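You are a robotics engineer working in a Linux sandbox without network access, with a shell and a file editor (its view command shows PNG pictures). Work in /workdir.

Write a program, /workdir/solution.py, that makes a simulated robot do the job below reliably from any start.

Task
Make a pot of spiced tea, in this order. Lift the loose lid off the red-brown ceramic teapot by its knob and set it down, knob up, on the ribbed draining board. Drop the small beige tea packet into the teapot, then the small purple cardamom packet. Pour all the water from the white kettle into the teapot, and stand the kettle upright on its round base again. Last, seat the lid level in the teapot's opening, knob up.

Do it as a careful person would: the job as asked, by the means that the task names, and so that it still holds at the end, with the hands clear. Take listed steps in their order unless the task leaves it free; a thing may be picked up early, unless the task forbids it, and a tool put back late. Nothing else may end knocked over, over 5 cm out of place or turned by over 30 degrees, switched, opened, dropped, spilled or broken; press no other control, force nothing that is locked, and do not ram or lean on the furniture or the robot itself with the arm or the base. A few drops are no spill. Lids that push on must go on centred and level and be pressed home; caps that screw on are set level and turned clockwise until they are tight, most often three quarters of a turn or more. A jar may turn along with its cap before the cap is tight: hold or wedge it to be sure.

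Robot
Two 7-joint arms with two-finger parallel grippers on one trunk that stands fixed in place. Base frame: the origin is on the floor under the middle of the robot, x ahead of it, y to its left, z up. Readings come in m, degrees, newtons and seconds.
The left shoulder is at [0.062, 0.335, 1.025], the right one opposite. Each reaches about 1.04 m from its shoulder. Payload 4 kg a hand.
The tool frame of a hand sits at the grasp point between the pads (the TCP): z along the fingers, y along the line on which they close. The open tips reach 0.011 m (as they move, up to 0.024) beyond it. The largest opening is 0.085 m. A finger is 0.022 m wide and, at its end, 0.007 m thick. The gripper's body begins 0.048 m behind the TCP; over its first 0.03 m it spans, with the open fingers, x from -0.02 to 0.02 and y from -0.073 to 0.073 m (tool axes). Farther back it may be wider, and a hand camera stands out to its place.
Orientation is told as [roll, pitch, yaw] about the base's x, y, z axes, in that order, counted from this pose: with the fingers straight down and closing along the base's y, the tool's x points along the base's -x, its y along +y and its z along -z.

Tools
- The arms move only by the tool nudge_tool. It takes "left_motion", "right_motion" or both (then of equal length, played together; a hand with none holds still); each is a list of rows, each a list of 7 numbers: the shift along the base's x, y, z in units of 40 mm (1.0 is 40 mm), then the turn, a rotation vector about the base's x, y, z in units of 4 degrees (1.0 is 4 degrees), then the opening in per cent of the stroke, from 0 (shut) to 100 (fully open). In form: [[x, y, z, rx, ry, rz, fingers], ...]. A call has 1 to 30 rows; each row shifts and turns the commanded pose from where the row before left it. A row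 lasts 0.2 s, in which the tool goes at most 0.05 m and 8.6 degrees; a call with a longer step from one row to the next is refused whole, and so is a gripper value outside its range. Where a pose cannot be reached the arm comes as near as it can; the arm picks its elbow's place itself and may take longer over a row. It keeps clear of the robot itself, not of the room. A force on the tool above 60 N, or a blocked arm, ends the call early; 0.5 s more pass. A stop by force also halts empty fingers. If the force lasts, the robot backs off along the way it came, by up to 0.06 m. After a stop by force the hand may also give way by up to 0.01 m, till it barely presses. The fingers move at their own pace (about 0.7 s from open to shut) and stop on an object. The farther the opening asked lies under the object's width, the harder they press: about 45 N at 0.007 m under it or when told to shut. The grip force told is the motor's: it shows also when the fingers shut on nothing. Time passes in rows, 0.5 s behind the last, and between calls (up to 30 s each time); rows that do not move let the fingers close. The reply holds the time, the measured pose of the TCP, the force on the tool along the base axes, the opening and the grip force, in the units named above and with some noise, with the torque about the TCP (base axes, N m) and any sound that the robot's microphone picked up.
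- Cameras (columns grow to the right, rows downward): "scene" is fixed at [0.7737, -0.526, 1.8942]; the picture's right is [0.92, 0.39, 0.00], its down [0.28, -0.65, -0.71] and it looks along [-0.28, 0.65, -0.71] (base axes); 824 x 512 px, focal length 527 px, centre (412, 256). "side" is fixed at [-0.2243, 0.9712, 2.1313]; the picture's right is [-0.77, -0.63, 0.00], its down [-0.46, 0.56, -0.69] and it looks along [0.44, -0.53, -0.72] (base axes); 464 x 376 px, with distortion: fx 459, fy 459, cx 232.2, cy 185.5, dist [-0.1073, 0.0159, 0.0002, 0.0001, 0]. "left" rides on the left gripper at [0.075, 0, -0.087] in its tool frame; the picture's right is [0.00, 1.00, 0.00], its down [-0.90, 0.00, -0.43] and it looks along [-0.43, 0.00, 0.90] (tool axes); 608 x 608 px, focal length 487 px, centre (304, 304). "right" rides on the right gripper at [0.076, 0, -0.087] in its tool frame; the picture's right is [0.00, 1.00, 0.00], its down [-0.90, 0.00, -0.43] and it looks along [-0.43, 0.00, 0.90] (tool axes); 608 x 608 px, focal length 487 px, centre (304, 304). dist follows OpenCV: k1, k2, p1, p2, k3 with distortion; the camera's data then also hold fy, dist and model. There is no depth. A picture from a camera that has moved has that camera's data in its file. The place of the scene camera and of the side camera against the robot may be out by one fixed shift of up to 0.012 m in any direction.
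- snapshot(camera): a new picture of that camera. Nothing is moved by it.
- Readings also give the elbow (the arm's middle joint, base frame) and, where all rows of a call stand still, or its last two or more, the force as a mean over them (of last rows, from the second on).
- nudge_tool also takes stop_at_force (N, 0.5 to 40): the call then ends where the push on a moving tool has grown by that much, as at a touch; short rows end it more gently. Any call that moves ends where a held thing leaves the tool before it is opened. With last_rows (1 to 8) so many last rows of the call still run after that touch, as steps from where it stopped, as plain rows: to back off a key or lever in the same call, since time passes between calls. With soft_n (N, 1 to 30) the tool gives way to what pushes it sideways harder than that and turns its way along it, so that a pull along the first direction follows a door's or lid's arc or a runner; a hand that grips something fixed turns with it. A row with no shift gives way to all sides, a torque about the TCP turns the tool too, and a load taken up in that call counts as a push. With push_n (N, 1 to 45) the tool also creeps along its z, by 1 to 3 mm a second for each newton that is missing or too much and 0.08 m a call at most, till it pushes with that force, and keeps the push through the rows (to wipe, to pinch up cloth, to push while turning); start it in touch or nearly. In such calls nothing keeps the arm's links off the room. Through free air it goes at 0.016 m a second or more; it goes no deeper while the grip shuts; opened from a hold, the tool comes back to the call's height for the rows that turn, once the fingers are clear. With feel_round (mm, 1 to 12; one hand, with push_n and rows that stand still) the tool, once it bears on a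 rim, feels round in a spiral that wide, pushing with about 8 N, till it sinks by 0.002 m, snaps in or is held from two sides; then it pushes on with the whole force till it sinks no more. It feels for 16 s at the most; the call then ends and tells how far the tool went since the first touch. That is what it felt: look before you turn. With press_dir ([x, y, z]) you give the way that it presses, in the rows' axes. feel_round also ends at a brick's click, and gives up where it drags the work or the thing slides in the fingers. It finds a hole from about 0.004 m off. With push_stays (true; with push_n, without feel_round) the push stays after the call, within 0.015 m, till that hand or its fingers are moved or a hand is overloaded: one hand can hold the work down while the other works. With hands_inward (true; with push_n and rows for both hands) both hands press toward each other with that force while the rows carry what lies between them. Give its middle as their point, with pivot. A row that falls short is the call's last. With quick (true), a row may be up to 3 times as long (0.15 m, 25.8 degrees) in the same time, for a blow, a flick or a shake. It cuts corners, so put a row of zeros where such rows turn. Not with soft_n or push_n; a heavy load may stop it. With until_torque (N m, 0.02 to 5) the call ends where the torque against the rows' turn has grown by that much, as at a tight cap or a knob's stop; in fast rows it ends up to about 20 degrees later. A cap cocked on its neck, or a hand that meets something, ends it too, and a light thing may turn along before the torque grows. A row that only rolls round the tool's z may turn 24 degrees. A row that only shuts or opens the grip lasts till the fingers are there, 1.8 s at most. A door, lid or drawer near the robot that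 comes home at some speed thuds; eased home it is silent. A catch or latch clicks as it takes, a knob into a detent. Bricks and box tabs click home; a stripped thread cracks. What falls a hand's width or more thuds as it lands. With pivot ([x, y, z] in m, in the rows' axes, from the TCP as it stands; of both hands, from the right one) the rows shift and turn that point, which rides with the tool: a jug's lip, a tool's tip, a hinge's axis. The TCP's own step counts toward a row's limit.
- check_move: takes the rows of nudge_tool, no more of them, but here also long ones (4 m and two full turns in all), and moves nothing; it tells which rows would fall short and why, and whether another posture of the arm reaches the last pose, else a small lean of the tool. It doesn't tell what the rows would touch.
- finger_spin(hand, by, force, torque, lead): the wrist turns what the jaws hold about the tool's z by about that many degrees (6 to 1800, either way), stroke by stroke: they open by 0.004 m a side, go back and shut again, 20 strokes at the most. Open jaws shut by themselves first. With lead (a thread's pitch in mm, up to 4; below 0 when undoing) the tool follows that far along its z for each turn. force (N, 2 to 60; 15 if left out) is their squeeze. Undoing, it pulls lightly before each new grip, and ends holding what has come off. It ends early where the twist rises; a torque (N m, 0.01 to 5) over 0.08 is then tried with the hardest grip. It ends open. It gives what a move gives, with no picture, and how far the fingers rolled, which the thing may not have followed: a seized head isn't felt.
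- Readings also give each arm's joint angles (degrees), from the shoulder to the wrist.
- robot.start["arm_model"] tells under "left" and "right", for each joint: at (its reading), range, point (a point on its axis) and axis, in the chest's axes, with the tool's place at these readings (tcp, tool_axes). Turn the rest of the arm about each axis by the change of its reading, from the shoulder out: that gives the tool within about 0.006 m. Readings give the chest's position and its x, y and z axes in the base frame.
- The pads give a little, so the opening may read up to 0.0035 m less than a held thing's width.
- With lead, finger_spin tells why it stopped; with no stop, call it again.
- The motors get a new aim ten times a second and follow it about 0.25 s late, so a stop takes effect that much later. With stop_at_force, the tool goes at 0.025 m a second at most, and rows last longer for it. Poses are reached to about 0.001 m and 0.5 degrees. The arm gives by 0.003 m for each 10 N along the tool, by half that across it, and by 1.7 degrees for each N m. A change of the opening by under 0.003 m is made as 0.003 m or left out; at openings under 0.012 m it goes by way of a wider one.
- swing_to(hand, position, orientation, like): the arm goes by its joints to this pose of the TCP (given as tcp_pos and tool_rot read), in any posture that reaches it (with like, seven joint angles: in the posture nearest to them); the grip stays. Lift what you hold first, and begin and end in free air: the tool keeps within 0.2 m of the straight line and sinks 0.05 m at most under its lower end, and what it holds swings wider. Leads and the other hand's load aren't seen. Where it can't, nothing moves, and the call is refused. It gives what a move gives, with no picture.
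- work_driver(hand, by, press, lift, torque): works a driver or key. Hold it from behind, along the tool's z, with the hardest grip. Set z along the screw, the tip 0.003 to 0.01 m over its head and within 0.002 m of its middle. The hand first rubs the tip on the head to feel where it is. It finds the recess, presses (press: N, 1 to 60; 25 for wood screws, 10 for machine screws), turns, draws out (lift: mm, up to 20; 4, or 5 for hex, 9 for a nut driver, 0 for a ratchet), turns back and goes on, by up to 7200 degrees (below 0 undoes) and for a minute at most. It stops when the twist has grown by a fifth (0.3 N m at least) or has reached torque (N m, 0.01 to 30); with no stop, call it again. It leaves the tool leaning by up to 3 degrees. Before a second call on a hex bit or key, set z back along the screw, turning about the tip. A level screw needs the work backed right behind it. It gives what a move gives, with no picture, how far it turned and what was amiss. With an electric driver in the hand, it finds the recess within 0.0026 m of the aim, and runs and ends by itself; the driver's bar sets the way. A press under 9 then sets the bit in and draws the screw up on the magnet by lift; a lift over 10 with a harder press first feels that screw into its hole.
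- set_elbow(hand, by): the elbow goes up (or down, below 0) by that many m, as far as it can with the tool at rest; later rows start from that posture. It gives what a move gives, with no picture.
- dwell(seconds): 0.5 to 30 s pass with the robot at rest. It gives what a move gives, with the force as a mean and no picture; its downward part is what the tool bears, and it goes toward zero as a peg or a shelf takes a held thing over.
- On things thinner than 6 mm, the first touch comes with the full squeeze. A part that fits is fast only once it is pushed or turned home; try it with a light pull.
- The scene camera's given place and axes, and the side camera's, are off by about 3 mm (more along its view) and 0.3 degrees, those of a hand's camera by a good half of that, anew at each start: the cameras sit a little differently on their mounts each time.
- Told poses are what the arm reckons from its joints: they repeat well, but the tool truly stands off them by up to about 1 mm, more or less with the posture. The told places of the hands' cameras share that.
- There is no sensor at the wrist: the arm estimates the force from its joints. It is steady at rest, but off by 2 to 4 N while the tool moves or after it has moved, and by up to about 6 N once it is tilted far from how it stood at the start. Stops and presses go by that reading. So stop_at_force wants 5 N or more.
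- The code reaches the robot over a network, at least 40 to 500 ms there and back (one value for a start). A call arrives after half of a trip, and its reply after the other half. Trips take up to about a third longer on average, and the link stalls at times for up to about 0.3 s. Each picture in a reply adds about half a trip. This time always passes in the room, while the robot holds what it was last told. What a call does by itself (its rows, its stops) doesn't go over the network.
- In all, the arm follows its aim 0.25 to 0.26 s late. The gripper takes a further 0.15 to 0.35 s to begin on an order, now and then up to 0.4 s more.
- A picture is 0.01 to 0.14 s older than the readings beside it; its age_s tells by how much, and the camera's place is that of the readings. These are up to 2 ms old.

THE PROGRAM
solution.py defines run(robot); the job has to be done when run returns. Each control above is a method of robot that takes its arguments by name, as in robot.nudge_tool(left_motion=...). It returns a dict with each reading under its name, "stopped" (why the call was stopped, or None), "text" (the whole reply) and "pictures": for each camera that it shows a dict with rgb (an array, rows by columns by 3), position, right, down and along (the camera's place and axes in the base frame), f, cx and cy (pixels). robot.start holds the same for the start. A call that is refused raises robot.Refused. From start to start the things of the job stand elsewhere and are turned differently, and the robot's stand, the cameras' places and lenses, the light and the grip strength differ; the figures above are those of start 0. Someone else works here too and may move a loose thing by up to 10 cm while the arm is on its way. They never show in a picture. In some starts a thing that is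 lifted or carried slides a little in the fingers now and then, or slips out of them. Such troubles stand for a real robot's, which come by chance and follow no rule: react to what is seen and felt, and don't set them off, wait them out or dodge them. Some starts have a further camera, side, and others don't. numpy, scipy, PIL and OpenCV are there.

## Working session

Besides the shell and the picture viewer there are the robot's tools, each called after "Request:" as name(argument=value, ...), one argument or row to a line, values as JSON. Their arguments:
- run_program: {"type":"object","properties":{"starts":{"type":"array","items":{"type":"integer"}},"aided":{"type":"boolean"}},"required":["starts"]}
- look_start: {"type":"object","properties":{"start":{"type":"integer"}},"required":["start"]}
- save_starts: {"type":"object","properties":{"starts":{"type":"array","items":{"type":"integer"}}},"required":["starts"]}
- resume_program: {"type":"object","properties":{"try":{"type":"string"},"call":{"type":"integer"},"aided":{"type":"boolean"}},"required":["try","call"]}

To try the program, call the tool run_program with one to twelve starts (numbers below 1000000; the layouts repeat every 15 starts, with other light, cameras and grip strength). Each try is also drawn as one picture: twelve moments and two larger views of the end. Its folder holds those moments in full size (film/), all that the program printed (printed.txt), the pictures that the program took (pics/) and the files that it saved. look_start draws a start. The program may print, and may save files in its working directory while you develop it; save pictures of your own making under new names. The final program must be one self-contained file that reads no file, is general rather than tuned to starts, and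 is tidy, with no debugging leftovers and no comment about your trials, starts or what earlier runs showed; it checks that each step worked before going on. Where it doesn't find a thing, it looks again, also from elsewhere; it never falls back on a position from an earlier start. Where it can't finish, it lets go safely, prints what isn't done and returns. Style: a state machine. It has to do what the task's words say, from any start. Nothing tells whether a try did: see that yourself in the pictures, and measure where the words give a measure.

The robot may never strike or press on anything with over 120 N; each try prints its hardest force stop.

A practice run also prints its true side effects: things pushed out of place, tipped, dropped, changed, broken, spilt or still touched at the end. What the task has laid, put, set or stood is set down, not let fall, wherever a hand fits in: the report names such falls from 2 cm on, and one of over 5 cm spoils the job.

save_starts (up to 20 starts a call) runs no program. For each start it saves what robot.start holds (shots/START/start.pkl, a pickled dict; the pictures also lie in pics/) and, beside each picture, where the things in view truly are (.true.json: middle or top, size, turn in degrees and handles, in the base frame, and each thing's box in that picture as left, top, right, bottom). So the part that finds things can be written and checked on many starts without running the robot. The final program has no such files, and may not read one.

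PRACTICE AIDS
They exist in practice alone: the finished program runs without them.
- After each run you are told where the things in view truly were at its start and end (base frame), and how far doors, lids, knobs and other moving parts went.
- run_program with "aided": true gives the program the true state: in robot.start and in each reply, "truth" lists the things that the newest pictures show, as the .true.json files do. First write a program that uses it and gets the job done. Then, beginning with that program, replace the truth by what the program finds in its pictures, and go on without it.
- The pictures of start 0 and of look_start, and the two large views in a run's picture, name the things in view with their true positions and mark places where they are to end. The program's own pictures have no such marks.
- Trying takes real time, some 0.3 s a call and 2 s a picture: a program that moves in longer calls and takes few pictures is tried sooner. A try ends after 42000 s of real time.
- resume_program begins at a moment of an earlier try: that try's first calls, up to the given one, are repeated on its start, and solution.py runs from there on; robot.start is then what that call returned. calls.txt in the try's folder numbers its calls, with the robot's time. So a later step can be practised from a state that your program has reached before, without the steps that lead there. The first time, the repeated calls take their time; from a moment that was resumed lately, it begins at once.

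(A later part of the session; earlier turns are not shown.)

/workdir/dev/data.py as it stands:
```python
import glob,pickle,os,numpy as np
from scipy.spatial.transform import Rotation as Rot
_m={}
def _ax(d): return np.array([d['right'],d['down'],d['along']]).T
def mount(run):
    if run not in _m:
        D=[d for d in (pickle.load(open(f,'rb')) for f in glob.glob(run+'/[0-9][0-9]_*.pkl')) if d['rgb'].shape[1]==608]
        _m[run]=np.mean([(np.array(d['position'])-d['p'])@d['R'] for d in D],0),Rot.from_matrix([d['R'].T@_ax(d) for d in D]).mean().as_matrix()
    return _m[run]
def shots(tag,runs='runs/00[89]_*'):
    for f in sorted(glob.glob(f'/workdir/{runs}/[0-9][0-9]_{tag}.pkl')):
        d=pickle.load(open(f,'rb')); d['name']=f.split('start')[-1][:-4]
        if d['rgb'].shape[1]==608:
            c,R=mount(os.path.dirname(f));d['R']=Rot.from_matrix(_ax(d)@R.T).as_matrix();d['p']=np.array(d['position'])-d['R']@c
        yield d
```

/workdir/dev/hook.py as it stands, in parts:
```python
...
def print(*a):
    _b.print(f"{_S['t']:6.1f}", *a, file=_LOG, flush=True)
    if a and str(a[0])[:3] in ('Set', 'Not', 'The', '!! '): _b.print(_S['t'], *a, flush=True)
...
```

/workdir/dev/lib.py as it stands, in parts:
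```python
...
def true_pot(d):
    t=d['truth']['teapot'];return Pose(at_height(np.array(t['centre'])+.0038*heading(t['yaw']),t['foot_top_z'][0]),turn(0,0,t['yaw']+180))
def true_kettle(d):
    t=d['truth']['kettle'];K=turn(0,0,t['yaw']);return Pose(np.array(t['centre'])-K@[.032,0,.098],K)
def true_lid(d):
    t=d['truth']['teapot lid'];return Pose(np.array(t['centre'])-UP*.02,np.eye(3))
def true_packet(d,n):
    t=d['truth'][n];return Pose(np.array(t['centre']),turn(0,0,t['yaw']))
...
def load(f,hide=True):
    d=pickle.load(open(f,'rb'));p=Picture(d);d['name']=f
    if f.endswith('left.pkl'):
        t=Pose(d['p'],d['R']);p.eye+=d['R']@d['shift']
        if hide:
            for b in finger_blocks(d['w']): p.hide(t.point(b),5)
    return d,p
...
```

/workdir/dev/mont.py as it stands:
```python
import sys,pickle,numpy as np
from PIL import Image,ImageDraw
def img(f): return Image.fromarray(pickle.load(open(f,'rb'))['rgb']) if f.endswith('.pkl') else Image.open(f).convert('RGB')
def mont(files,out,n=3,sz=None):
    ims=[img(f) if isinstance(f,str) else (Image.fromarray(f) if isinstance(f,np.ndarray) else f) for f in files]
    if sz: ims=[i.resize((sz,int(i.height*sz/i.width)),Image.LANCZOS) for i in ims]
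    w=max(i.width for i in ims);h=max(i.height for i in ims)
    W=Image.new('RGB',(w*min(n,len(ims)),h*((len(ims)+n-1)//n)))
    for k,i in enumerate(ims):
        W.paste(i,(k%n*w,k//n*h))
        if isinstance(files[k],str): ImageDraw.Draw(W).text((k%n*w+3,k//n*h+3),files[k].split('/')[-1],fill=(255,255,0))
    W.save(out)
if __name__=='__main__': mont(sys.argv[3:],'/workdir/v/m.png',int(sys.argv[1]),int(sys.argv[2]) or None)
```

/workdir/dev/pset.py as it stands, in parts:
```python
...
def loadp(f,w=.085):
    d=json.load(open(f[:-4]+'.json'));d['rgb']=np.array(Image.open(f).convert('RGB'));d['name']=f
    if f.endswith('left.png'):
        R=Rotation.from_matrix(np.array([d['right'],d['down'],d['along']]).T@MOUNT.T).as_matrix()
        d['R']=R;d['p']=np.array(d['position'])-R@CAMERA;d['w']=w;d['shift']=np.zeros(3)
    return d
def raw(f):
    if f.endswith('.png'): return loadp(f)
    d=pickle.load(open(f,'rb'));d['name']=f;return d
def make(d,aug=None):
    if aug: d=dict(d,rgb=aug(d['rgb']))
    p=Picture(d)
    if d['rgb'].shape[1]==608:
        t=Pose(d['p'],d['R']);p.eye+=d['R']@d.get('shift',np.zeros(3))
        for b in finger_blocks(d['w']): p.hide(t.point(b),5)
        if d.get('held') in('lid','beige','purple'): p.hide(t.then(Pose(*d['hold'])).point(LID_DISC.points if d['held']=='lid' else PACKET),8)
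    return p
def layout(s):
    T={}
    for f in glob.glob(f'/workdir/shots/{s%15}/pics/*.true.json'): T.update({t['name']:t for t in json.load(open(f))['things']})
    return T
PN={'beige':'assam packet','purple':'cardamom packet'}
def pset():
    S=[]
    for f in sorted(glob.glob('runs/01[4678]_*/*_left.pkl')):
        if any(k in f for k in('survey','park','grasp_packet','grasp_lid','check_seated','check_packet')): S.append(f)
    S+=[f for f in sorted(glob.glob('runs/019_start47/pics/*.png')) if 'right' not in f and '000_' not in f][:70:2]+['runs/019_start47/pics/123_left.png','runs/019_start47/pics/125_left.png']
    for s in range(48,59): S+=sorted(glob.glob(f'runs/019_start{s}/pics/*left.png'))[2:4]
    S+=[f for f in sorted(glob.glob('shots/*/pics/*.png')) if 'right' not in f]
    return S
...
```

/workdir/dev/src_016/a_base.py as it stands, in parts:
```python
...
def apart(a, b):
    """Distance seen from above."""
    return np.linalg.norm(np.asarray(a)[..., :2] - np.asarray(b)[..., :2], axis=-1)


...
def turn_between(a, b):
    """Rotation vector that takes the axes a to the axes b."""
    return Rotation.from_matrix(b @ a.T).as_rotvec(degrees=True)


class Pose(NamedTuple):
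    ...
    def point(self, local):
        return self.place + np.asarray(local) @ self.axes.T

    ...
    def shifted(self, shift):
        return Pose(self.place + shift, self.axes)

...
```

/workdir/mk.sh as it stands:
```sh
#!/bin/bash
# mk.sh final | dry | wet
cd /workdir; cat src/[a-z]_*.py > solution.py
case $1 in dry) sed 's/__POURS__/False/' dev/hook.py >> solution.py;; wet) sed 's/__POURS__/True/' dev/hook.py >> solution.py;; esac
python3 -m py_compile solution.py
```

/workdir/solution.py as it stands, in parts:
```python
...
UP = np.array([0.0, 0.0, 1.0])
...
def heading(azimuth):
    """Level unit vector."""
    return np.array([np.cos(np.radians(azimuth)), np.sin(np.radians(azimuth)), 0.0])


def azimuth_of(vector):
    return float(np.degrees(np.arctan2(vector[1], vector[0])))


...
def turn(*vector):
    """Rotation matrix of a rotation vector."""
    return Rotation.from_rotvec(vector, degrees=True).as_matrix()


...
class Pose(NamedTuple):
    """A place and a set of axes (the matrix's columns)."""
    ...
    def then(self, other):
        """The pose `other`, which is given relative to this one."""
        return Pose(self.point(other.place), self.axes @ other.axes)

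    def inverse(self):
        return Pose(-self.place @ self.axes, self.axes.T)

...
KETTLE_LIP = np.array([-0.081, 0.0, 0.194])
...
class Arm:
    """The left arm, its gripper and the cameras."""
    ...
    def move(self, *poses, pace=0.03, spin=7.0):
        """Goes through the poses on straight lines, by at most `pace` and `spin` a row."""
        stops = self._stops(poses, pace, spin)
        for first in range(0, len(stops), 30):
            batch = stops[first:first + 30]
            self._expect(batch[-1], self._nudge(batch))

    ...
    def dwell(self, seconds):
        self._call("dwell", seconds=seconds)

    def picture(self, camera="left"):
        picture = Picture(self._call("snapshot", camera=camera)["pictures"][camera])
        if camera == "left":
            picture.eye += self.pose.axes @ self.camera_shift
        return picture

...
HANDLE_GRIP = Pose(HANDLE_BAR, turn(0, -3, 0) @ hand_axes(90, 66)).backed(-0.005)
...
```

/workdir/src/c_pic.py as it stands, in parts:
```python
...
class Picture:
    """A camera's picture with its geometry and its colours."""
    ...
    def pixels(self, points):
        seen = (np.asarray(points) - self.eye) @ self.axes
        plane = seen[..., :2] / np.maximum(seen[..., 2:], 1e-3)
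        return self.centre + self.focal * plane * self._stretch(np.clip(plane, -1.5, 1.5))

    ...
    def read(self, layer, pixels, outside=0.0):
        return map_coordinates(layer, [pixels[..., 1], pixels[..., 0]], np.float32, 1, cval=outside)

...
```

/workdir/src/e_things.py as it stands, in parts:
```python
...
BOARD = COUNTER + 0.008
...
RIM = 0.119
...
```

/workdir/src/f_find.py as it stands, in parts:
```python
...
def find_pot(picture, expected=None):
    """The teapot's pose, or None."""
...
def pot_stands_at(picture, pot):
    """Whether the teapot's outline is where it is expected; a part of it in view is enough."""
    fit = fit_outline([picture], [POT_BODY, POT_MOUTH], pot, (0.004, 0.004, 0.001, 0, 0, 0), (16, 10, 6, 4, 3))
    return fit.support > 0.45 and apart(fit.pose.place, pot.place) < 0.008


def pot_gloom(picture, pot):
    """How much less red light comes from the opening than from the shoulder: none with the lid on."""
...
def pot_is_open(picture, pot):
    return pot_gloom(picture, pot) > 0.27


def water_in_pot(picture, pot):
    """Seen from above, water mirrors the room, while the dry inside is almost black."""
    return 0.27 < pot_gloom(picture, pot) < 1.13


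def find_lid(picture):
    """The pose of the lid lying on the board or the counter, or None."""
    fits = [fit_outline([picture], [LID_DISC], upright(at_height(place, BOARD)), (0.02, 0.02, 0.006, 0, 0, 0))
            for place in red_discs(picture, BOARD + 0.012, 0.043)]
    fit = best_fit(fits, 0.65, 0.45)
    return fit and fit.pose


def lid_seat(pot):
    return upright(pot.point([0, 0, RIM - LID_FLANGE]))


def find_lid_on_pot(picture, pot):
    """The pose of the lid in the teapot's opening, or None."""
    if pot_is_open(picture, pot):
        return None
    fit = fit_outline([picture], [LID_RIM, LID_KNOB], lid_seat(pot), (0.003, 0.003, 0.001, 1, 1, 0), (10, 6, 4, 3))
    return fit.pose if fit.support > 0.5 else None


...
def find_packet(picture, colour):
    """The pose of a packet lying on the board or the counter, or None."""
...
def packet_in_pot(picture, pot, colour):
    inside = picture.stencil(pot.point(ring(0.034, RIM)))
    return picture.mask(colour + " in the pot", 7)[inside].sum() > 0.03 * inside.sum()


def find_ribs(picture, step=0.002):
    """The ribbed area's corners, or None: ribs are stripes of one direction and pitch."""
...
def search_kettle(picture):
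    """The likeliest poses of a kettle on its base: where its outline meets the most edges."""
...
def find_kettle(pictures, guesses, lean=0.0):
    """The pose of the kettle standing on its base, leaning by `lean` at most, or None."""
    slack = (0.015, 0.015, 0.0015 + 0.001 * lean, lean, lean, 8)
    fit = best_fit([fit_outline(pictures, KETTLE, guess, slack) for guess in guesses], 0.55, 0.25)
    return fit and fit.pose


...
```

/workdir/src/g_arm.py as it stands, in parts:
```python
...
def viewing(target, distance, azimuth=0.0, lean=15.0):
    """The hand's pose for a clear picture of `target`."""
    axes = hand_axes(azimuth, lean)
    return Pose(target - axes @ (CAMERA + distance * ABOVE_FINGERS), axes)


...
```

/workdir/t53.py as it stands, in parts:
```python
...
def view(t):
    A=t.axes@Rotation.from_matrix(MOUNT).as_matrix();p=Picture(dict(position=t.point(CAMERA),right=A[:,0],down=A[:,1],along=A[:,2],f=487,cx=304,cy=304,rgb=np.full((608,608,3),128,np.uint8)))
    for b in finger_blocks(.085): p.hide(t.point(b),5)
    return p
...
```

```bash
cd /workdir; cat > dev/chk.py <<'E'
exec(open('dev/lib.py').read());exec(open('dev/pset.py').read())
from PIL import ImageDraw
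ims=[]
for r in sorted(glob.glob(f'runs/{sys.argv[1]}_*')):
    s=int(r.split('start')[-1]);T=true_pot({'truth':layout(s)});view=viewing(T.point([0,0,RIM]),.24,-90)
    D=[loadp(f) for f in sorted(glob.glob(r+'/pics/*left.png'))]
    I=[d for d in D if np.linalg.norm(d['p']-view.place)<.03 and np.linalg.norm(turn_between(d['R'],view.axes))<5]
    if len(I)<3: print(s,'only',len(I));continue
    print(s,'gloom',[round(float(pot_gloom(make(d),T)),2) for d in I])
    col=[]
    for d,z,h in((I[-2],RIM,110),(I[-1],RIM,200),(D[-1],RIM,170)):
        c=Picture(d).pixels(T.point([0,0,z]));im=cv2.resize(cv2.getRectSubPix(d['rgb'],(2*h,2*h),tuple(map(float,c))),(300,300),interpolation=cv2.INTER_AREA)
        col.append(((im/255)**.7*255).astype(np.uint8))
    im=Image.fromarray(np.vstack(col));ImageDraw.Draw(im).text((3,3),str(s),fill=(255,255,0));ims.append(im)
mont(ims,'v/a.png',6)
E
python3 dev/chk.py 019
```

```text
47 only 0
48 gloom [1.44, 1.47, 0.56]
49 gloom [1.53, 1.58, 0.71]
50 gloom [1.49, 1.52, 0.7]
51 gloom [1.56, 1.56, 0.75]
52 gloom [1.54, 1.56, 0.69]
53 gloom [1.34, 1.38, 0.63]
54 gloom [1.55, 1.62, 0.69]
55 gloom [1.39, 1.4, 0.66]
56 gloom [1.52, 1.57, 0.65]
57 gloom [1.39, 1.45, 0.64]
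58 gloom [1.46, 1.52, 0.61]
```

View /workdir/v/a.png

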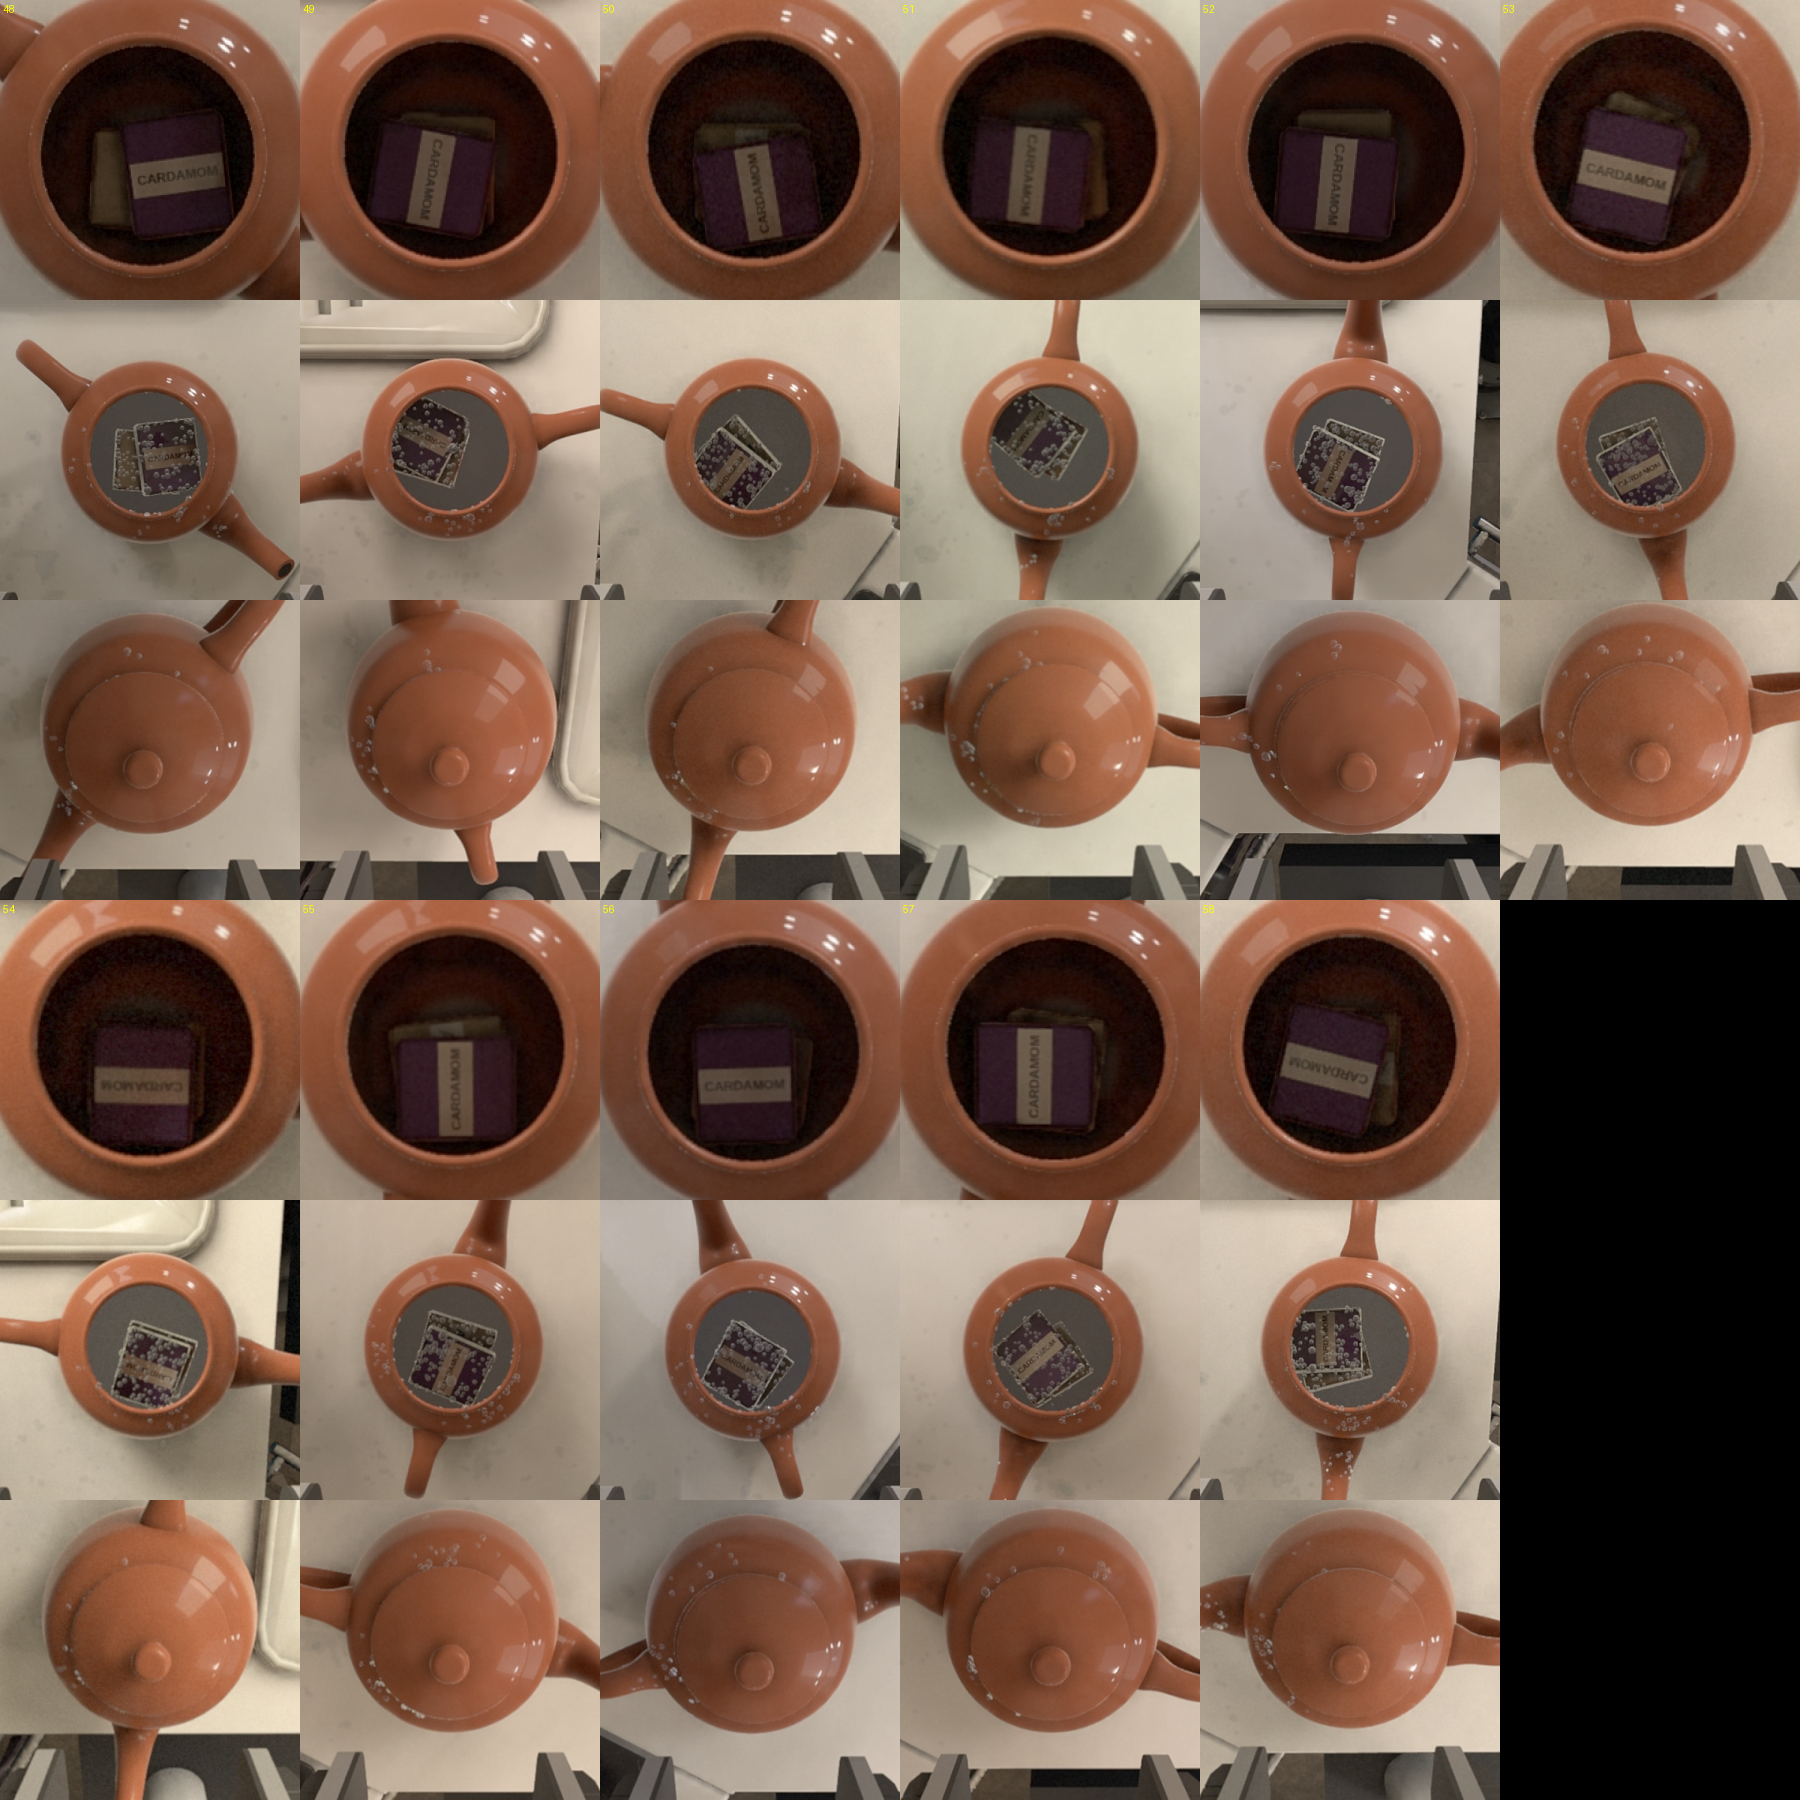

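```bash
cd /workdir; python3 - <<'E'
import pickle,glob
f=sorted(glob.glob('runs/016_start22/*check_water_left.pkl'))[0];d=pickle.load(open(f,'rb'))
for k in('teapot','kettle'): print(d['truth'][k])
print(list(d['truth']))
E
grep -n "" runs/019_start53/calls.txt | sed -n '88,135p' | cut -d: -f2 | tr '\n' ';'; ls runs/019_start53/film runs/019_start53/pics | tr '\n' ' '
```

```text
{'name': 'teapot', 'centre': [0.423, 0.354, 0.969], 'size': [0.253, 0.14, 0.119], 'yaw': 86.0, 'tilt': 0, 'foot_top_z': [0.91, 1.029], 'handles': [[0.432, 0.475, 0.978]]}
{'name': 'kettle', 'centre': [0.791, 0.573, 1.024], 'size': [0.219, 0.156, 0.196], 'yaw': -60.0, 'tilt': 0, 'foot_top_z': [0.926, 1.122], 'handles': [[0.838, 0.492, 1.039]]}
['teapot lid', 'assam packet', 'teapot', 'cardamom packet', 'kettle', 'tap spout', 'gas hob front left knob', 'gas hob back left knob', 'toaster lever', 'toaster', 'toaster cancel button', 'kettle lid', 'oven temperature dial', 'sink plug', 'hot tap', 'cold tap', 'toaster browning dial', 'toaster cord', 'toaster plug', 'kettle plug', 'drainer socket second switch', 'kettle cord', 'salt pot', 'kettle switch', 'corner socket second switch', 'corner socket third switch', 'corner socket first switch', 'kettle base', 'drainer socket first switch', 'sugar caddy lid']
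88 143.8 s nudge_tool;89 143.9 s snapshot;90 144.6 s snapshot;91 144.8 s snapshot;92 147.6 s nudge_tool;93 147.6 s snapshot;94 148.2 s snapshot;95 148.5 s snapshot;96 151.2 s nudge_tool;97 151.2 s snapshot;98 151.8 s snapshot;99 152.1 s snapshot;100 156.3 s nudge_tool;101 156.3 s snapshot;102 161.3 s nudge_tool;103 161.4 s snapshot;104 164.9 s nudge_tool;105 165.0 s snapshot;106 167.9 s nudge_tool;107 168.0 s snapshot;108 171.3 s nudge_tool;109 171.4 s snapshot;110 176.7 s nudge_tool;111 176.8 s snapshot;112 180.0 s dwell;113 186.6 s nudge_tool;114 188.1 s nudge_tool;115 188.2 s snapshot;116 194.2 s nudge_tool;117 194.3 s snapshot;118 197.0 s nudge_tool;119 197.1 s snapshot;120 198.6 s nudge_tool;121 198.7 s snapshot;122 200.1 s nudge_tool;123 202.6 s nudge_tool;124 204.8 s nudge_tool;125 206.4 s nudge_tool;126 207.8 s nudge_tool;127 208.8 s nudge_tool;128 211.2 s swing_to;129 211.2 s snapshot;130 222.6 s swing_to;131 222.7 s snapshot;132 224.3 s nudge_tool;133 231.2 s swing_to;134 232.6 s nudge_tool;135 232.7 s snapshot;runs/019_start53/film: 00_0s.png 01_20s.png 02_36s.png 03_59s.png 04_70s.png 05_95s.png 06_119s.png 07_144s.png 08_152s.png 09_187s.png 10_223s.png 11_257s.png  runs/019_start53/pics: 000_left.json 000_left.png 000_right.json 000_right.png 000_scene.json 000_scene.png 000_side.json 000_side.png 004_left.json 004_left.png 005_left.json 005_left.png 008_left.json 008_left.png 011_left.json 011_left.png 014_left.json 014_left.png 019_left.json 019_left.png 021_left.json 021_left.png 023_left.json 023_left.png 030_left.json 030_left.png 036_left.json 036_left.png 038_left.json 038_left.png 043_left.json 043_left.png 047_left.json 047_left.png 049_left.json 049_left.png 058_left.json 058_left.png 059_scene.json 059_scene.png 060_side.json 060_side.png 065_left.json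 065_left.png 067_left.json 067_left.png 072_left.json 072_left.png 076_left.json 076_left.png 078_left.json 078_left.png 086_left.json 086_left.png 087_scene.json 087_scene.png 088_side.json 088_side.png 092_left.json 092_left.png 097_left.json 097_left.png 103_left.json 103_left.png 105_left.json 105_left.png 108_left.json 108_left.png 109_scene.json 109_scene.png 110_side.json 110_side.png 112_left.json 112_left.png 113_scene.json 113_scene.png 114_side.json 114_side.png 116_left.json 116_left.png 117_scene.json 117_scene.png 118_side.json 118_side.png 120_left.json 120_left.png 123_left.json 123_left.png 125_left.json 125_left.png 127_left.json 127_left.png 130_left.json 130_left.png 132_left.json 132_left.png 137_left.json 137_left.png 139_left.json 139_left.png 142_left.json 142_left.png 144_left.json 144_left.png 153_left.json 153_left.png 156_left.json 156_left.png 160_left.json 160_left.png 162_left.json 162_left.png 167_left.json 167_left.png 169_left.json 169_left.png 173_left.json 173_left.png 178_left.json 178_left.png 
```

```bash
cd /workdir; ./mk.sh final; cat >> solution.py <<'E'


def run(robot):
    arm = Arm(robot); arm.opening = 0.0
    hold = HANDLE_GRIP.inverse(); k = arm.pose.then(hold)
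    lip = k.point(KETTLE_LIP); tilt = np.degrees(np.arccos(k.axes[2, 2])); side = azimuth_of(k.axes[:, 2])
    print('tilt', tilt, 'side', side, 'lip', lip)
    def at(shift, tilt):
        axes = turn(0, 0, side + 180) @ turn(0, -tilt, 0)
        return Pose(lip + shift - axes @ KETTLE_LIP, axes).then(HANDLE_GRIP)
    off = 0.09 * UP + 0.12 * heading(side + 30)
    try:
        arm.move(at(0.09 * UP, 95), at(off, 95), pace=0.02, spin=3)
        arm.picture('scene'); arm.picture('side')
        for t in (110, 122, 135):
            arm.move(at(off, t), pace=0.02, spin=3); arm.picture('scene'); arm.dwell(2.0); print('reached', t)
    except Setback as e: print(e)
    arm.picture('scene'); arm.picture('side')
E
```

```text
(no output)
```

Request:
resume_program(
  try="runs/019_start53",
  call=112,
)

```text
start 53: the program ran to its end; ended at 197 s after 14 calls; force stops 0; side effects: kettle tipped; kettle is still touched; picture: runs/021_start53/film.png
truly, at the start (base frame, m): teapot lid middle [0.466, 0.417, 1.039], turned -79.0 degrees; draining board top [0.6, 0.085, 0.918], turned 0.0 degrees; assam packet middle [0.461, 0.098, 0.925], turned 131.0 degrees; teapot middle [0.465, 0.421, 0.969], turned -79.0 degrees; cardamom packet middle [0.637, 0.113, 0.925], turned -102.0 degrees; kettle middle [0.79, 0.623, 1.024], turned -60.0 degrees; tap spout middle [0.736, -0.211, 1.179], turned to 0.0 degrees (shut 0.0, open 72.0); gas hob front left knob middle [0.334, 0.665, 0.93], turned to 0.0 degrees (shut 0.0, open 160.0)
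truly, at the end (base frame, m): teapot lid middle [0.544, 0.174, 0.938], turned -79.0 degrees; draining board top [0.6, 0.085, 0.918], turned 0.0 degrees; teapot middle [0.465, 0.421, 0.969], turned -79.0 degrees; cardamom packet middle [0.471, 0.436, 0.956], turned -152.0 degrees; kettle middle [0.47, 0.538, 1.268], turned 59.0 degrees; kettle base top [0.774, 0.651, 0.927], turned 0.0 degrees; kettle switch middle [0.367, 0.554, 1.338], turned to -0.0 degrees (shut 0.0, open 14.0); tap spout middle [0.736, -0.211, 1.179], turned to 0.0 degrees (shut 0.0, open 72.0); coffee caddy lid middle [0.706, 0.851, 1.04], turned -33.0 degrees; tea caddy lid middle [0.619, 0.907, 1.04], turned -33.0 degrees; right wall cupboard door middle [0.606, 0.648, 1.706], turned to 0.0 degrees (shut 0.0, open 95.0); salt pot middle [0.602, 0.787, 0.945], turned -33.0 degrees; corner socket first switch middle [0.932, 0.598, 1.241], turned to 20.0 degrees (shut 0.0, open 20.0); gas hob front left knob middle [0.334, 0.665, 0.93], turned to 0.0 degrees (shut 0.0, open 160.0); gas hob back left knob middle [0.397, 0.764, 0.93], turned to 0.0 degrees (shut 0.0, open 160.0); corner socket second switch middle [0.932, 0.53, 1.241], turned to 20.0 degrees (shut 0.0, open 20.0)
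truly, parts that move: tap spout turns from 0 (shut) to 72 (open) degrees: 0 at the start, 0 to 0 on the way, 0 at the end; gas hob front left knob turns from 0 (shut) to 160 (open) degrees: 0 at the start, 0 to 0 on the way, 0 at the end; kettle switch turns from 0 (shut) to 14 (open) degrees: 0 at the start, 0 to 0 on the way, -0 at the end; toaster lever slides from 0 (shut) to 68 (open) mm: -0 at the start, -0 to -0 on the way, -0 at the end; kettle lid turns from 0 (shut) to 82 (open) degrees: -0 at the start, -0 to -0 on the way, 0 at the end; gas hob back left knob turns from 0 (shut) to 160 (open) degrees: 0 at the start, 0 to 0 on the way, 0 at the end; corner cupboard drawer slides from 0 (shut) to 390 (open) mm: 0 at the start, 0 to 0 on the way, 0 at the end; toaster browning dial turns from 0 (shut) to 250 (open) degrees: 100 at the start, 100 to 100 on the way, 100 at the end
tilt 109.6066920841798 side 58.952877551392284 lip [0.45882013 0.40711154 1.03230929]
reached 110
reached 122
reached 135
```

```bash
cd /workdir; ./mk.sh final; ls runs/021_start53/pics | grep scene.png; python3 - <<'E'
import glob,sys
sys.path.insert(0,'dev')
from mont import *
fs=sorted(glob.glob('runs/021_start53/pics/*scene.png'))[-5:]
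mont([img(f).crop((300,60,600,330)).resize((600,540),Image.LANCZOS) for f in (fs[1],fs[2],fs[-1])],'v/a.png',3)
E
```

```text
139_scene.png
142_scene.png
145_scene.png
148_scene.png
150_scene.png
```

View /workdir/v/a.png

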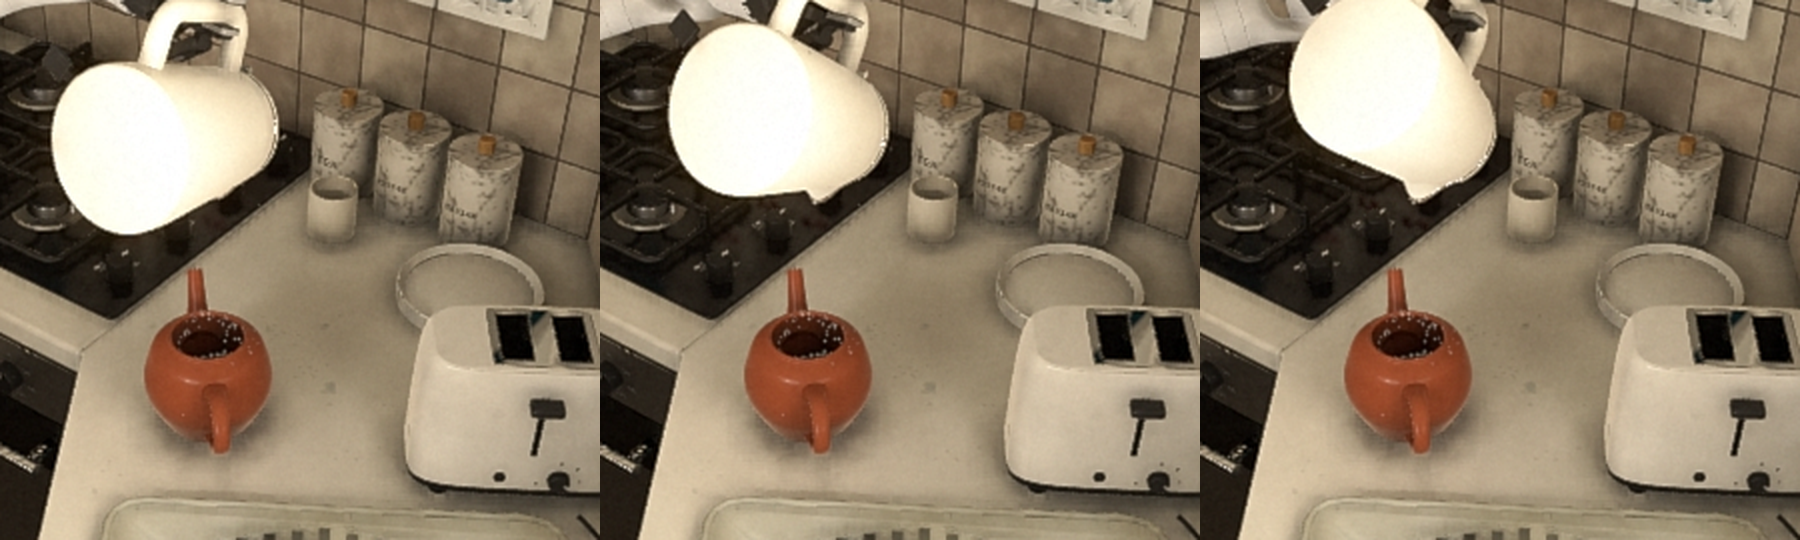

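```bash
cd /workdir; cat > t54.py <<'E'
exec(open('dev/lib.py').read());exec(open('dev/pset.py').read())
from multiprocessing import Pool
from collections import defaultdict
def A(gain=1,sat=1,gam=1,cast=(1,1,1),blur=0,noise=0):
    def f(rgb):
        x=rgb.astype(np.float32)/255*gain*np.array(cast,np.float32);g=x.mean(2,keepdims=True);x=np.clip(g+sat*(x-g),0,1)**gam
        if blur: x=cv2.GaussianBlur(x,(0,0),blur)
        x=x*255+noise*np.random.default_rng(0).standard_normal(x.shape)
        return np.clip(x,0,255).astype(np.uint8)
    return f
AUG={'none':None,'bright':A(1.2,.9,.92),'dark':A(.65,1,1.1,noise=2),'pale':A(sat=.8,blur=1),'vivid':A(sat=1.2,noise=4),'cool':A(cast=(.92,1,1.1),gam=.88),'warm':A(cast=(1.07,1,.9))}
def jobs():
    J=[]
    for r in sorted(glob.glob('runs/01[678]_*')):
        g=lambda k:sorted(glob.glob(f'{r}/*_{k}_left.pkl'))
        s=g('survey');J+=[(s[1],'ribs'),(s[1],'beige'),(s[1],'purple'),(s[2],'pot')]
        J+=[(f,'lidsee') for f in g('grasp_lid')[:2]+g('grasp_lid')[-3:-1]]+[(f,'lid') for f in g('check_parked_lid')]
        p=g('grasp_packet');J+=[(f,'beige') for f in p[:2]]+[(f,'purple') for f in p[-3:-1]]
        d=g('drop_packet');J+=[(d[0],'pot'),(d[1],'stands'),(d[-1],'stands')]
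        c=g('check_packet')
        if len(c)==2: J+=[(c[0],'in beige'),(c[1],'in purple'),(c[0],'no purple'),(c[1],'dry'),(c[0],'pot')]
        k=g('grasp_kettle')
        if k: J+=[(k[1],'kettle near')]+([(k[0],'kettle')] if '016' in r else [])
        if '016' in r: J+=[(f,'wet') for f in g('check_water')]
        s=g('seat_lid')
        if s: J+=[(s[0],'pot'),(s[-1],'stands')]*(r!='runs/018_start7')
        J+=[(f,'seated') for f in g('check_seated_lid')]
    return J
def test(d,p,k):
    T=d['truth'];pot=true_pot(d) if 'teapot' in T else None;near=lambda a,b,t=.006:a is not None and apart(a.place,b.place)<t
    if k=='ribs':
        r=find_ribs(p);return r is not None and cv2.contourArea(r)>.05 and apart(r.mean(0)[0],layout(int(d['name'].split('/')[1].split('start')[-1]))['draining board']['top'])<.06
    if k in PN: return near(find_packet(p,k),true_packet(d,PN[k]),.008)
    if k=='pot': return near(find_pot(p),pot)
    if k=='lid': return near(find_lid(p),true_lid(d))
    if k=='lidsee':
        q=find_pot(p,pot if 'teapot' in d['fresh'] else None)
        return near(find_lid(p) if q is None or pot_is_open(p,q) else find_lid_on_pot(p,q) or find_lid(p) or lid_seat(q),true_lid(d))
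    if k=='stands': return pot_stands_at(p,pot)
    if k[:3]=='in ': return packet_in_pot(p,pot,k[3:])
    if k=='no purple': return not packet_in_pot(p,pot,'purple')
    if k=='dry': return pot_is_open(p,pot) and not water_in_pot(p,pot)
    if k=='wet': return water_in_pot(p,pot)
    if k=='kettle': return near(find_kettle([p],search_kettle(p)),true_kettle(d),.01)
    if k=='kettle near': return near(find_kettle([p],[true_kettle(d).shifted([.004,-.004,0])]),true_kettle(d),.005)
    if k=='seated':
        q=find_pot(p,pot);l=q and find_lid_on_pot(p,q);return near(l,q) and near(q,pot)
def one(j):
    d=raw(j[0]);return j,{a:bool(test(d,make(d,f),j[1])) for a,f in AUG.items()}
J=[j for j in jobs() if len(sys.argv)<2 or j[1] in sys.argv[1:]]
with Pool(2) as P: R=P.map(one,J,4)
S=defaultdict(list)
for j,r in R: S[j[1]].append((j[0],r))
for k,v in S.items():
    print(k,len(v),{a:sum(not r[a] for _,r in v) for a in AUG if not all(r[a] for _,r in v)})
    for f,r in [x for x in v if not all(x[1].values())][:5]: print('    ',f[5:-9],[a for a in r if not r[a]])
E
(time OMP_NUM_THREADS=1 python3 t54.py) > v/aug.txt 2>&1; cat v/aug.txt
```

```text
ribs 22 {'none': 7, 'bright': 9, 'dark': 8, 'pale': 10, 'vivid': 7, 'cool': 8, 'warm': 8}
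     016_start22/002_survey ['pale']
     016_start31/002_survey ['none', 'bright', 'dark', 'pale', 'vivid', 'cool', 'warm']
     016_start35/002_survey ['none', 'bright', 'dark', 'vivid', 'cool', 'warm']
     016_start38/002_survey ['pale', 'cool']
     016_start39/002_survey ['none', 'bright', 'dark', 'pale', 'vivid', 'cool', 'warm']
beige 66 {'none': 1, 'bright': 1, 'pale': 1, 'cool': 1, 'warm': 1}
     016_start22/011_grasp_packet ['none', 'bright', 'pale', 'cool', 'warm']
purple 66 {'none': 3, 'bright': 3, 'dark': 3, 'pale': 3, 'vivid': 3, 'cool': 3, 'warm': 3}
     018_start2/002_survey ['none', 'bright', 'dark', 'pale', 'vivid', 'cool', 'warm']
     018_start3/010_grasp_packet ['none', 'bright', 'dark', 'pale', 'vivid', 'cool', 'warm']
     018_start3/011_grasp_packet ['none', 'bright', 'dark', 'pale', 'vivid', 'cool', 'warm']
pot 84 {'none': 11, 'bright': 12, 'dark': 10, 'pale': 12, 'vivid': 8, 'cool': 11, 'warm': 11}
     016_start22/059_seat_lid ['none', 'bright', 'dark', 'pale', 'vivid', 'cool', 'warm']
     016_start23/057_seat_lid ['none', 'bright', 'dark', 'pale', 'vivid', 'cool', 'warm']
     016_start31/059_seat_lid ['none', 'bright', 'dark', 'pale', 'cool', 'warm']
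     016_start34/057_seat_lid ['bright', 'pale']
     016_start35/062_seat_lid ['none', 'bright', 'pale', 'cool', 'warm']
lidsee 88 {}
lid 22 {}
stands 63 {'none': 1, 'bright': 1, 'dark': 1, 'pale': 1, 'vivid': 1, 'cool': 1, 'warm': 1}
     018_start3/022_drop_packet ['none', 'bright', 'dark', 'pale', 'vivid', 'cool', 'warm']
in beige 21 {}
in purple 21 {}
no purple 21 {}
dry 21 {}
kettle near 21 {}
kettle 12 {}
wet 12 {}
seated 19 {}

real	6m12.075s
user	11m53.127s
sys	0m22.468s
```

```bash
cd /workdir; cat > t55.py <<'E'
exec(open('dev/lib.py').read());exec(open('dev/pset.py').read())
ims=[]
for r in sorted(glob.glob('runs/01[678]_*')):
    d=raw(sorted(glob.glob(r+'/*_survey_left.pkl'))[1]);p=make(d);c=find_ribs(p);B=np.array(layout(int(r.split('start')[-1]))['draining board']['top'][:2])
    out=[r,round(cv2.contourArea(c),3),(c.min(0)[0]-B)*1000,(c.max(0)[0]-B)*1000]
    im=d['rgb'].copy();cv2.polylines(im,[p.pixels(np.c_[c[:,0],np.full(len(c),BOARD)]).round().astype(np.int32)],True,(0,255,0),2);ims.append(im)
    s=sorted(glob.glob(r+'/*_seat_lid_left.pkl'))
    if s:
        d=raw(s[0]);p=make(d);T=true_pot(d);e=lambda q:q and round(float(apart(q.place,T.place))*1000,1)
        out+=['seat',e(find_pot(p)),e(find_pot(p,T.shifted([.003,.003,0])))]
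    for f in glob.glob(r+'/*_check_water_left.pkl'): d=raw(f);out+=['water',e(find_pot(make(d)))]
    print(*out)
mont(ims[:12],'v/a.png',6,300)
E
python3 t55.py
```

```text
runs/016_start22 0.094 [-178.8 -148.8] [179.2 159.2] seat None 0.7 water 2.7
runs/016_start23 0.099 [-187.6 -149.7] [178.4 162.3] seat None 0.5 water 1.3
runs/016_start31 0.094 [-190.  -148.1] [176.  157.9] seat None 1.0 water 1.5
runs/016_start34 0.094 [-185.  -151.4] [175.  162.6] seat 1.1 1.1 water 1.0
runs/016_start35 0.097 [-188.1 -147.4] [175.9 160.6] seat None 1.8 water 2.1
runs/016_start37 0.099 [-183.  -152.4] [179.  161.6] seat None 1.1 water 2.5
runs/016_start38 0.098 [-188.6 -148.6] [177.4 161.4] seat None 0.3 water 0.6
runs/016_start39 0.081 [-189.9 -102.4] [178.1 161.6] seat None 1.2 water 3.4
runs/016_start40 0.1 [-187.8 -150.9] [180.2 163.1] seat None 0.8 water 0.9
runs/016_start41 0.098 [-187.  -150.1] [181.  153.9] seat None 0.6 water 0.9
runs/016_start42 0.094 [-182.  -147.9] [180.  162.1] seat None 2.2 water 3.5
runs/016_start43 0.096 [-190.5 -145.1] [177.5 150.9] seat None 0.2 water 1.1
runs/017_start22 0.094 [-178.8 -148.8] [179.2 159.2] seat 0.5 0.5 water 1.5
runs/017_start35 0.097 [-188.1 -147.4] [175.9 160.6] seat 1.8 1.8 water 2.2
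runs/017_start40 0.1 [-190.4 -150.3] [177.6 163.7] seat 0.7 0.7 water 0.6
runs/017_start44 0.089 [-191.7 -145.4] [176.3 160.6] seat 0.9 0.9 water 1.2
runs/017_start45 0.096 [-191.8 -149.4] [176.2 158.6] seat 1.3 1.3 water 0.9
runs/017_start46 0.095 [-189.4 -150.5] [174.6 161.5] seat 1.2 1.2 water 2.4
runs/018_start2 0.095 [-187.5 -153.1] [178.5 160.9] seat 0.4 0.4 water 1.1 water 1.1
runs/018_start3 0.092 [-186.9 -148.3] [177.1 157.7]
runs/018_start4 0.091 [-173.7 -152.9] [172.3 163.1]
runs/018_start7 0.098 [-181.6 -155.3] [174.4 158.7] seat 0.5 0.5 water 1.7
```

View /workdir/v/a.png

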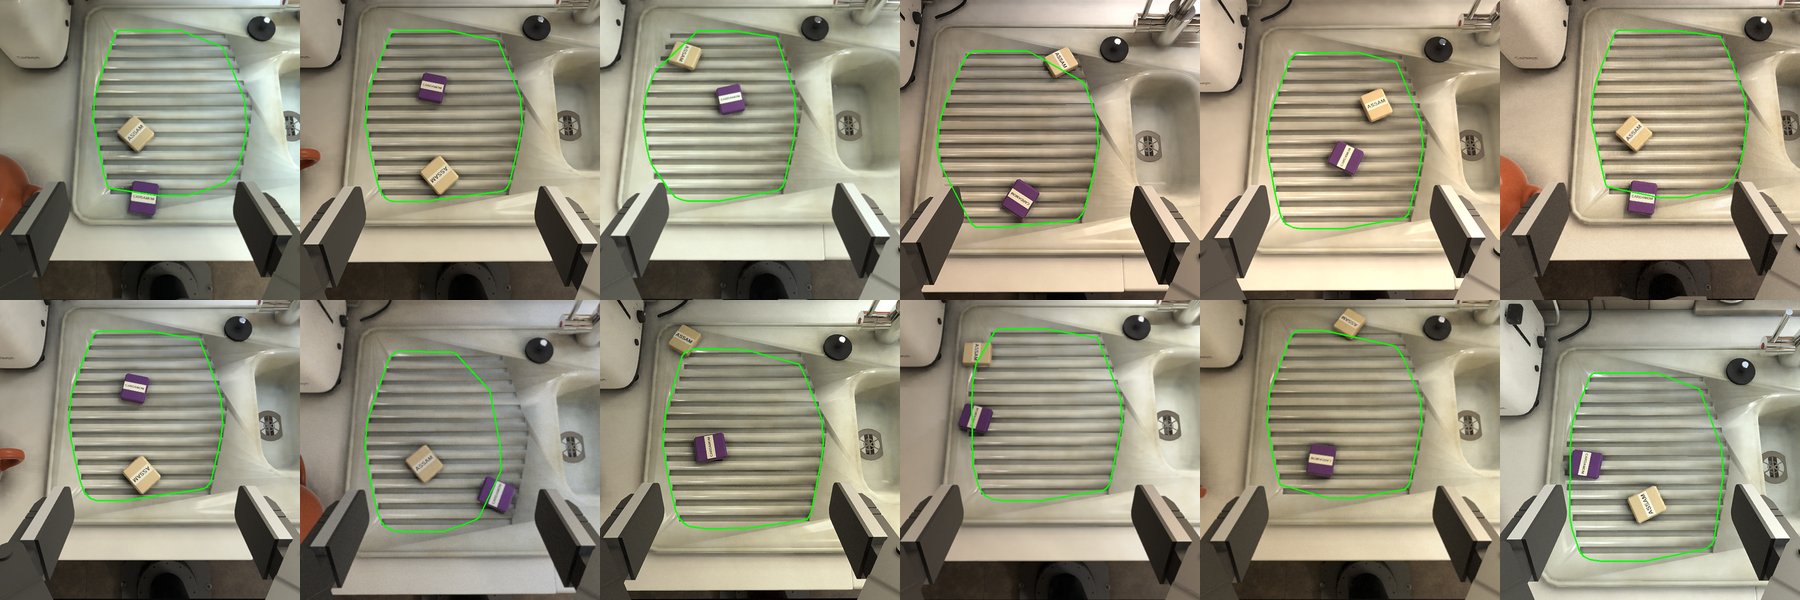

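```bash
cd /workdir; cat > t56.py <<'E'
exec(open('dev/lib.py').read());exec(open('dev/pset.py').read())
ims=[]
for s,rng in((51,range(15,27)),(54,range(15,21))):
    fs=sorted(glob.glob(f'runs/019_start{s}/pics/*left.png'))
    for i in [2,*rng]:
        d=loadp(fs[i],.075);q=find_packet(make(d),'purple');print(s,fs[i][-12:],d['p']*1000,q and (q.place*1000,round(azimuth_of(q.axes[:,0]))))
        if i>2: ims.append(fs[i])
mont(ims,'v/a.png',6,300)
E
python3 t56.py
```

```text
51 005_left.png [ 403.8   80.4 1261.1] (array([498.2,  53.2, 924.2]), 151)
51 058_left.png [ 426.1  520.5 1166.5] None
51 065_left.png [ 442.6   82.7 1092.7] (array([497.8,  52.9, 923.6]), 151)
51 067_left.png [468.3  70.6 984.6] (array([554.5,  43.1, 922.8]), 152)
51 077_left.png [ 498.3   72.9 1092.4] (array([577.7,  38.8, 923.4]), 152)
51 085_left.png [ 522.5   68.3 1094. ] (array([577.3,  39. , 923.9]), 152)
51 087_left.png [547.   56.8 982.9] (array([577.6,  38.5, 922.8]), 152)
51 092_left.png [541.7  59.1 998. ] None
51 099_left.png [ 426.1  495.4 1175.5] None
51 101_left.png [ 426.3  453.4 1101.1] None
51 109_left.png [ 426.2  519.9 1166.3] (array([436.2, 472.9, 923.9]), 83)
51 115_left.png [ 526.2  458.5 1233. ] None
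51 120_left.png [ 709.3  502.9 1109.4] None
54 005_left.png [ 404.1   79.2 1260.7] (array([428.2,  -4.7, 924.7]), 157)
54 058_left.png [ 380.7  415.4 1166.7] None
54 065_left.png [ 446.9   56.6 1092.8] (array([430.3,  -5.2, 925.6]), 157)
54 067_left.png [444.5  25.5 985.3] (array([430.5,  -4.5, 925.8]), 157)
54 077_left.png [ 455.6   51.3 1094.4] (array([430.6,  -5.2, 925.7]), 157)
54 079_left.png [444.9  25.3 985.7] (array([430.4,  -4.9, 925.8]), 157)
54 084_left.png [ 447.6   32.2 1000. ] None
```

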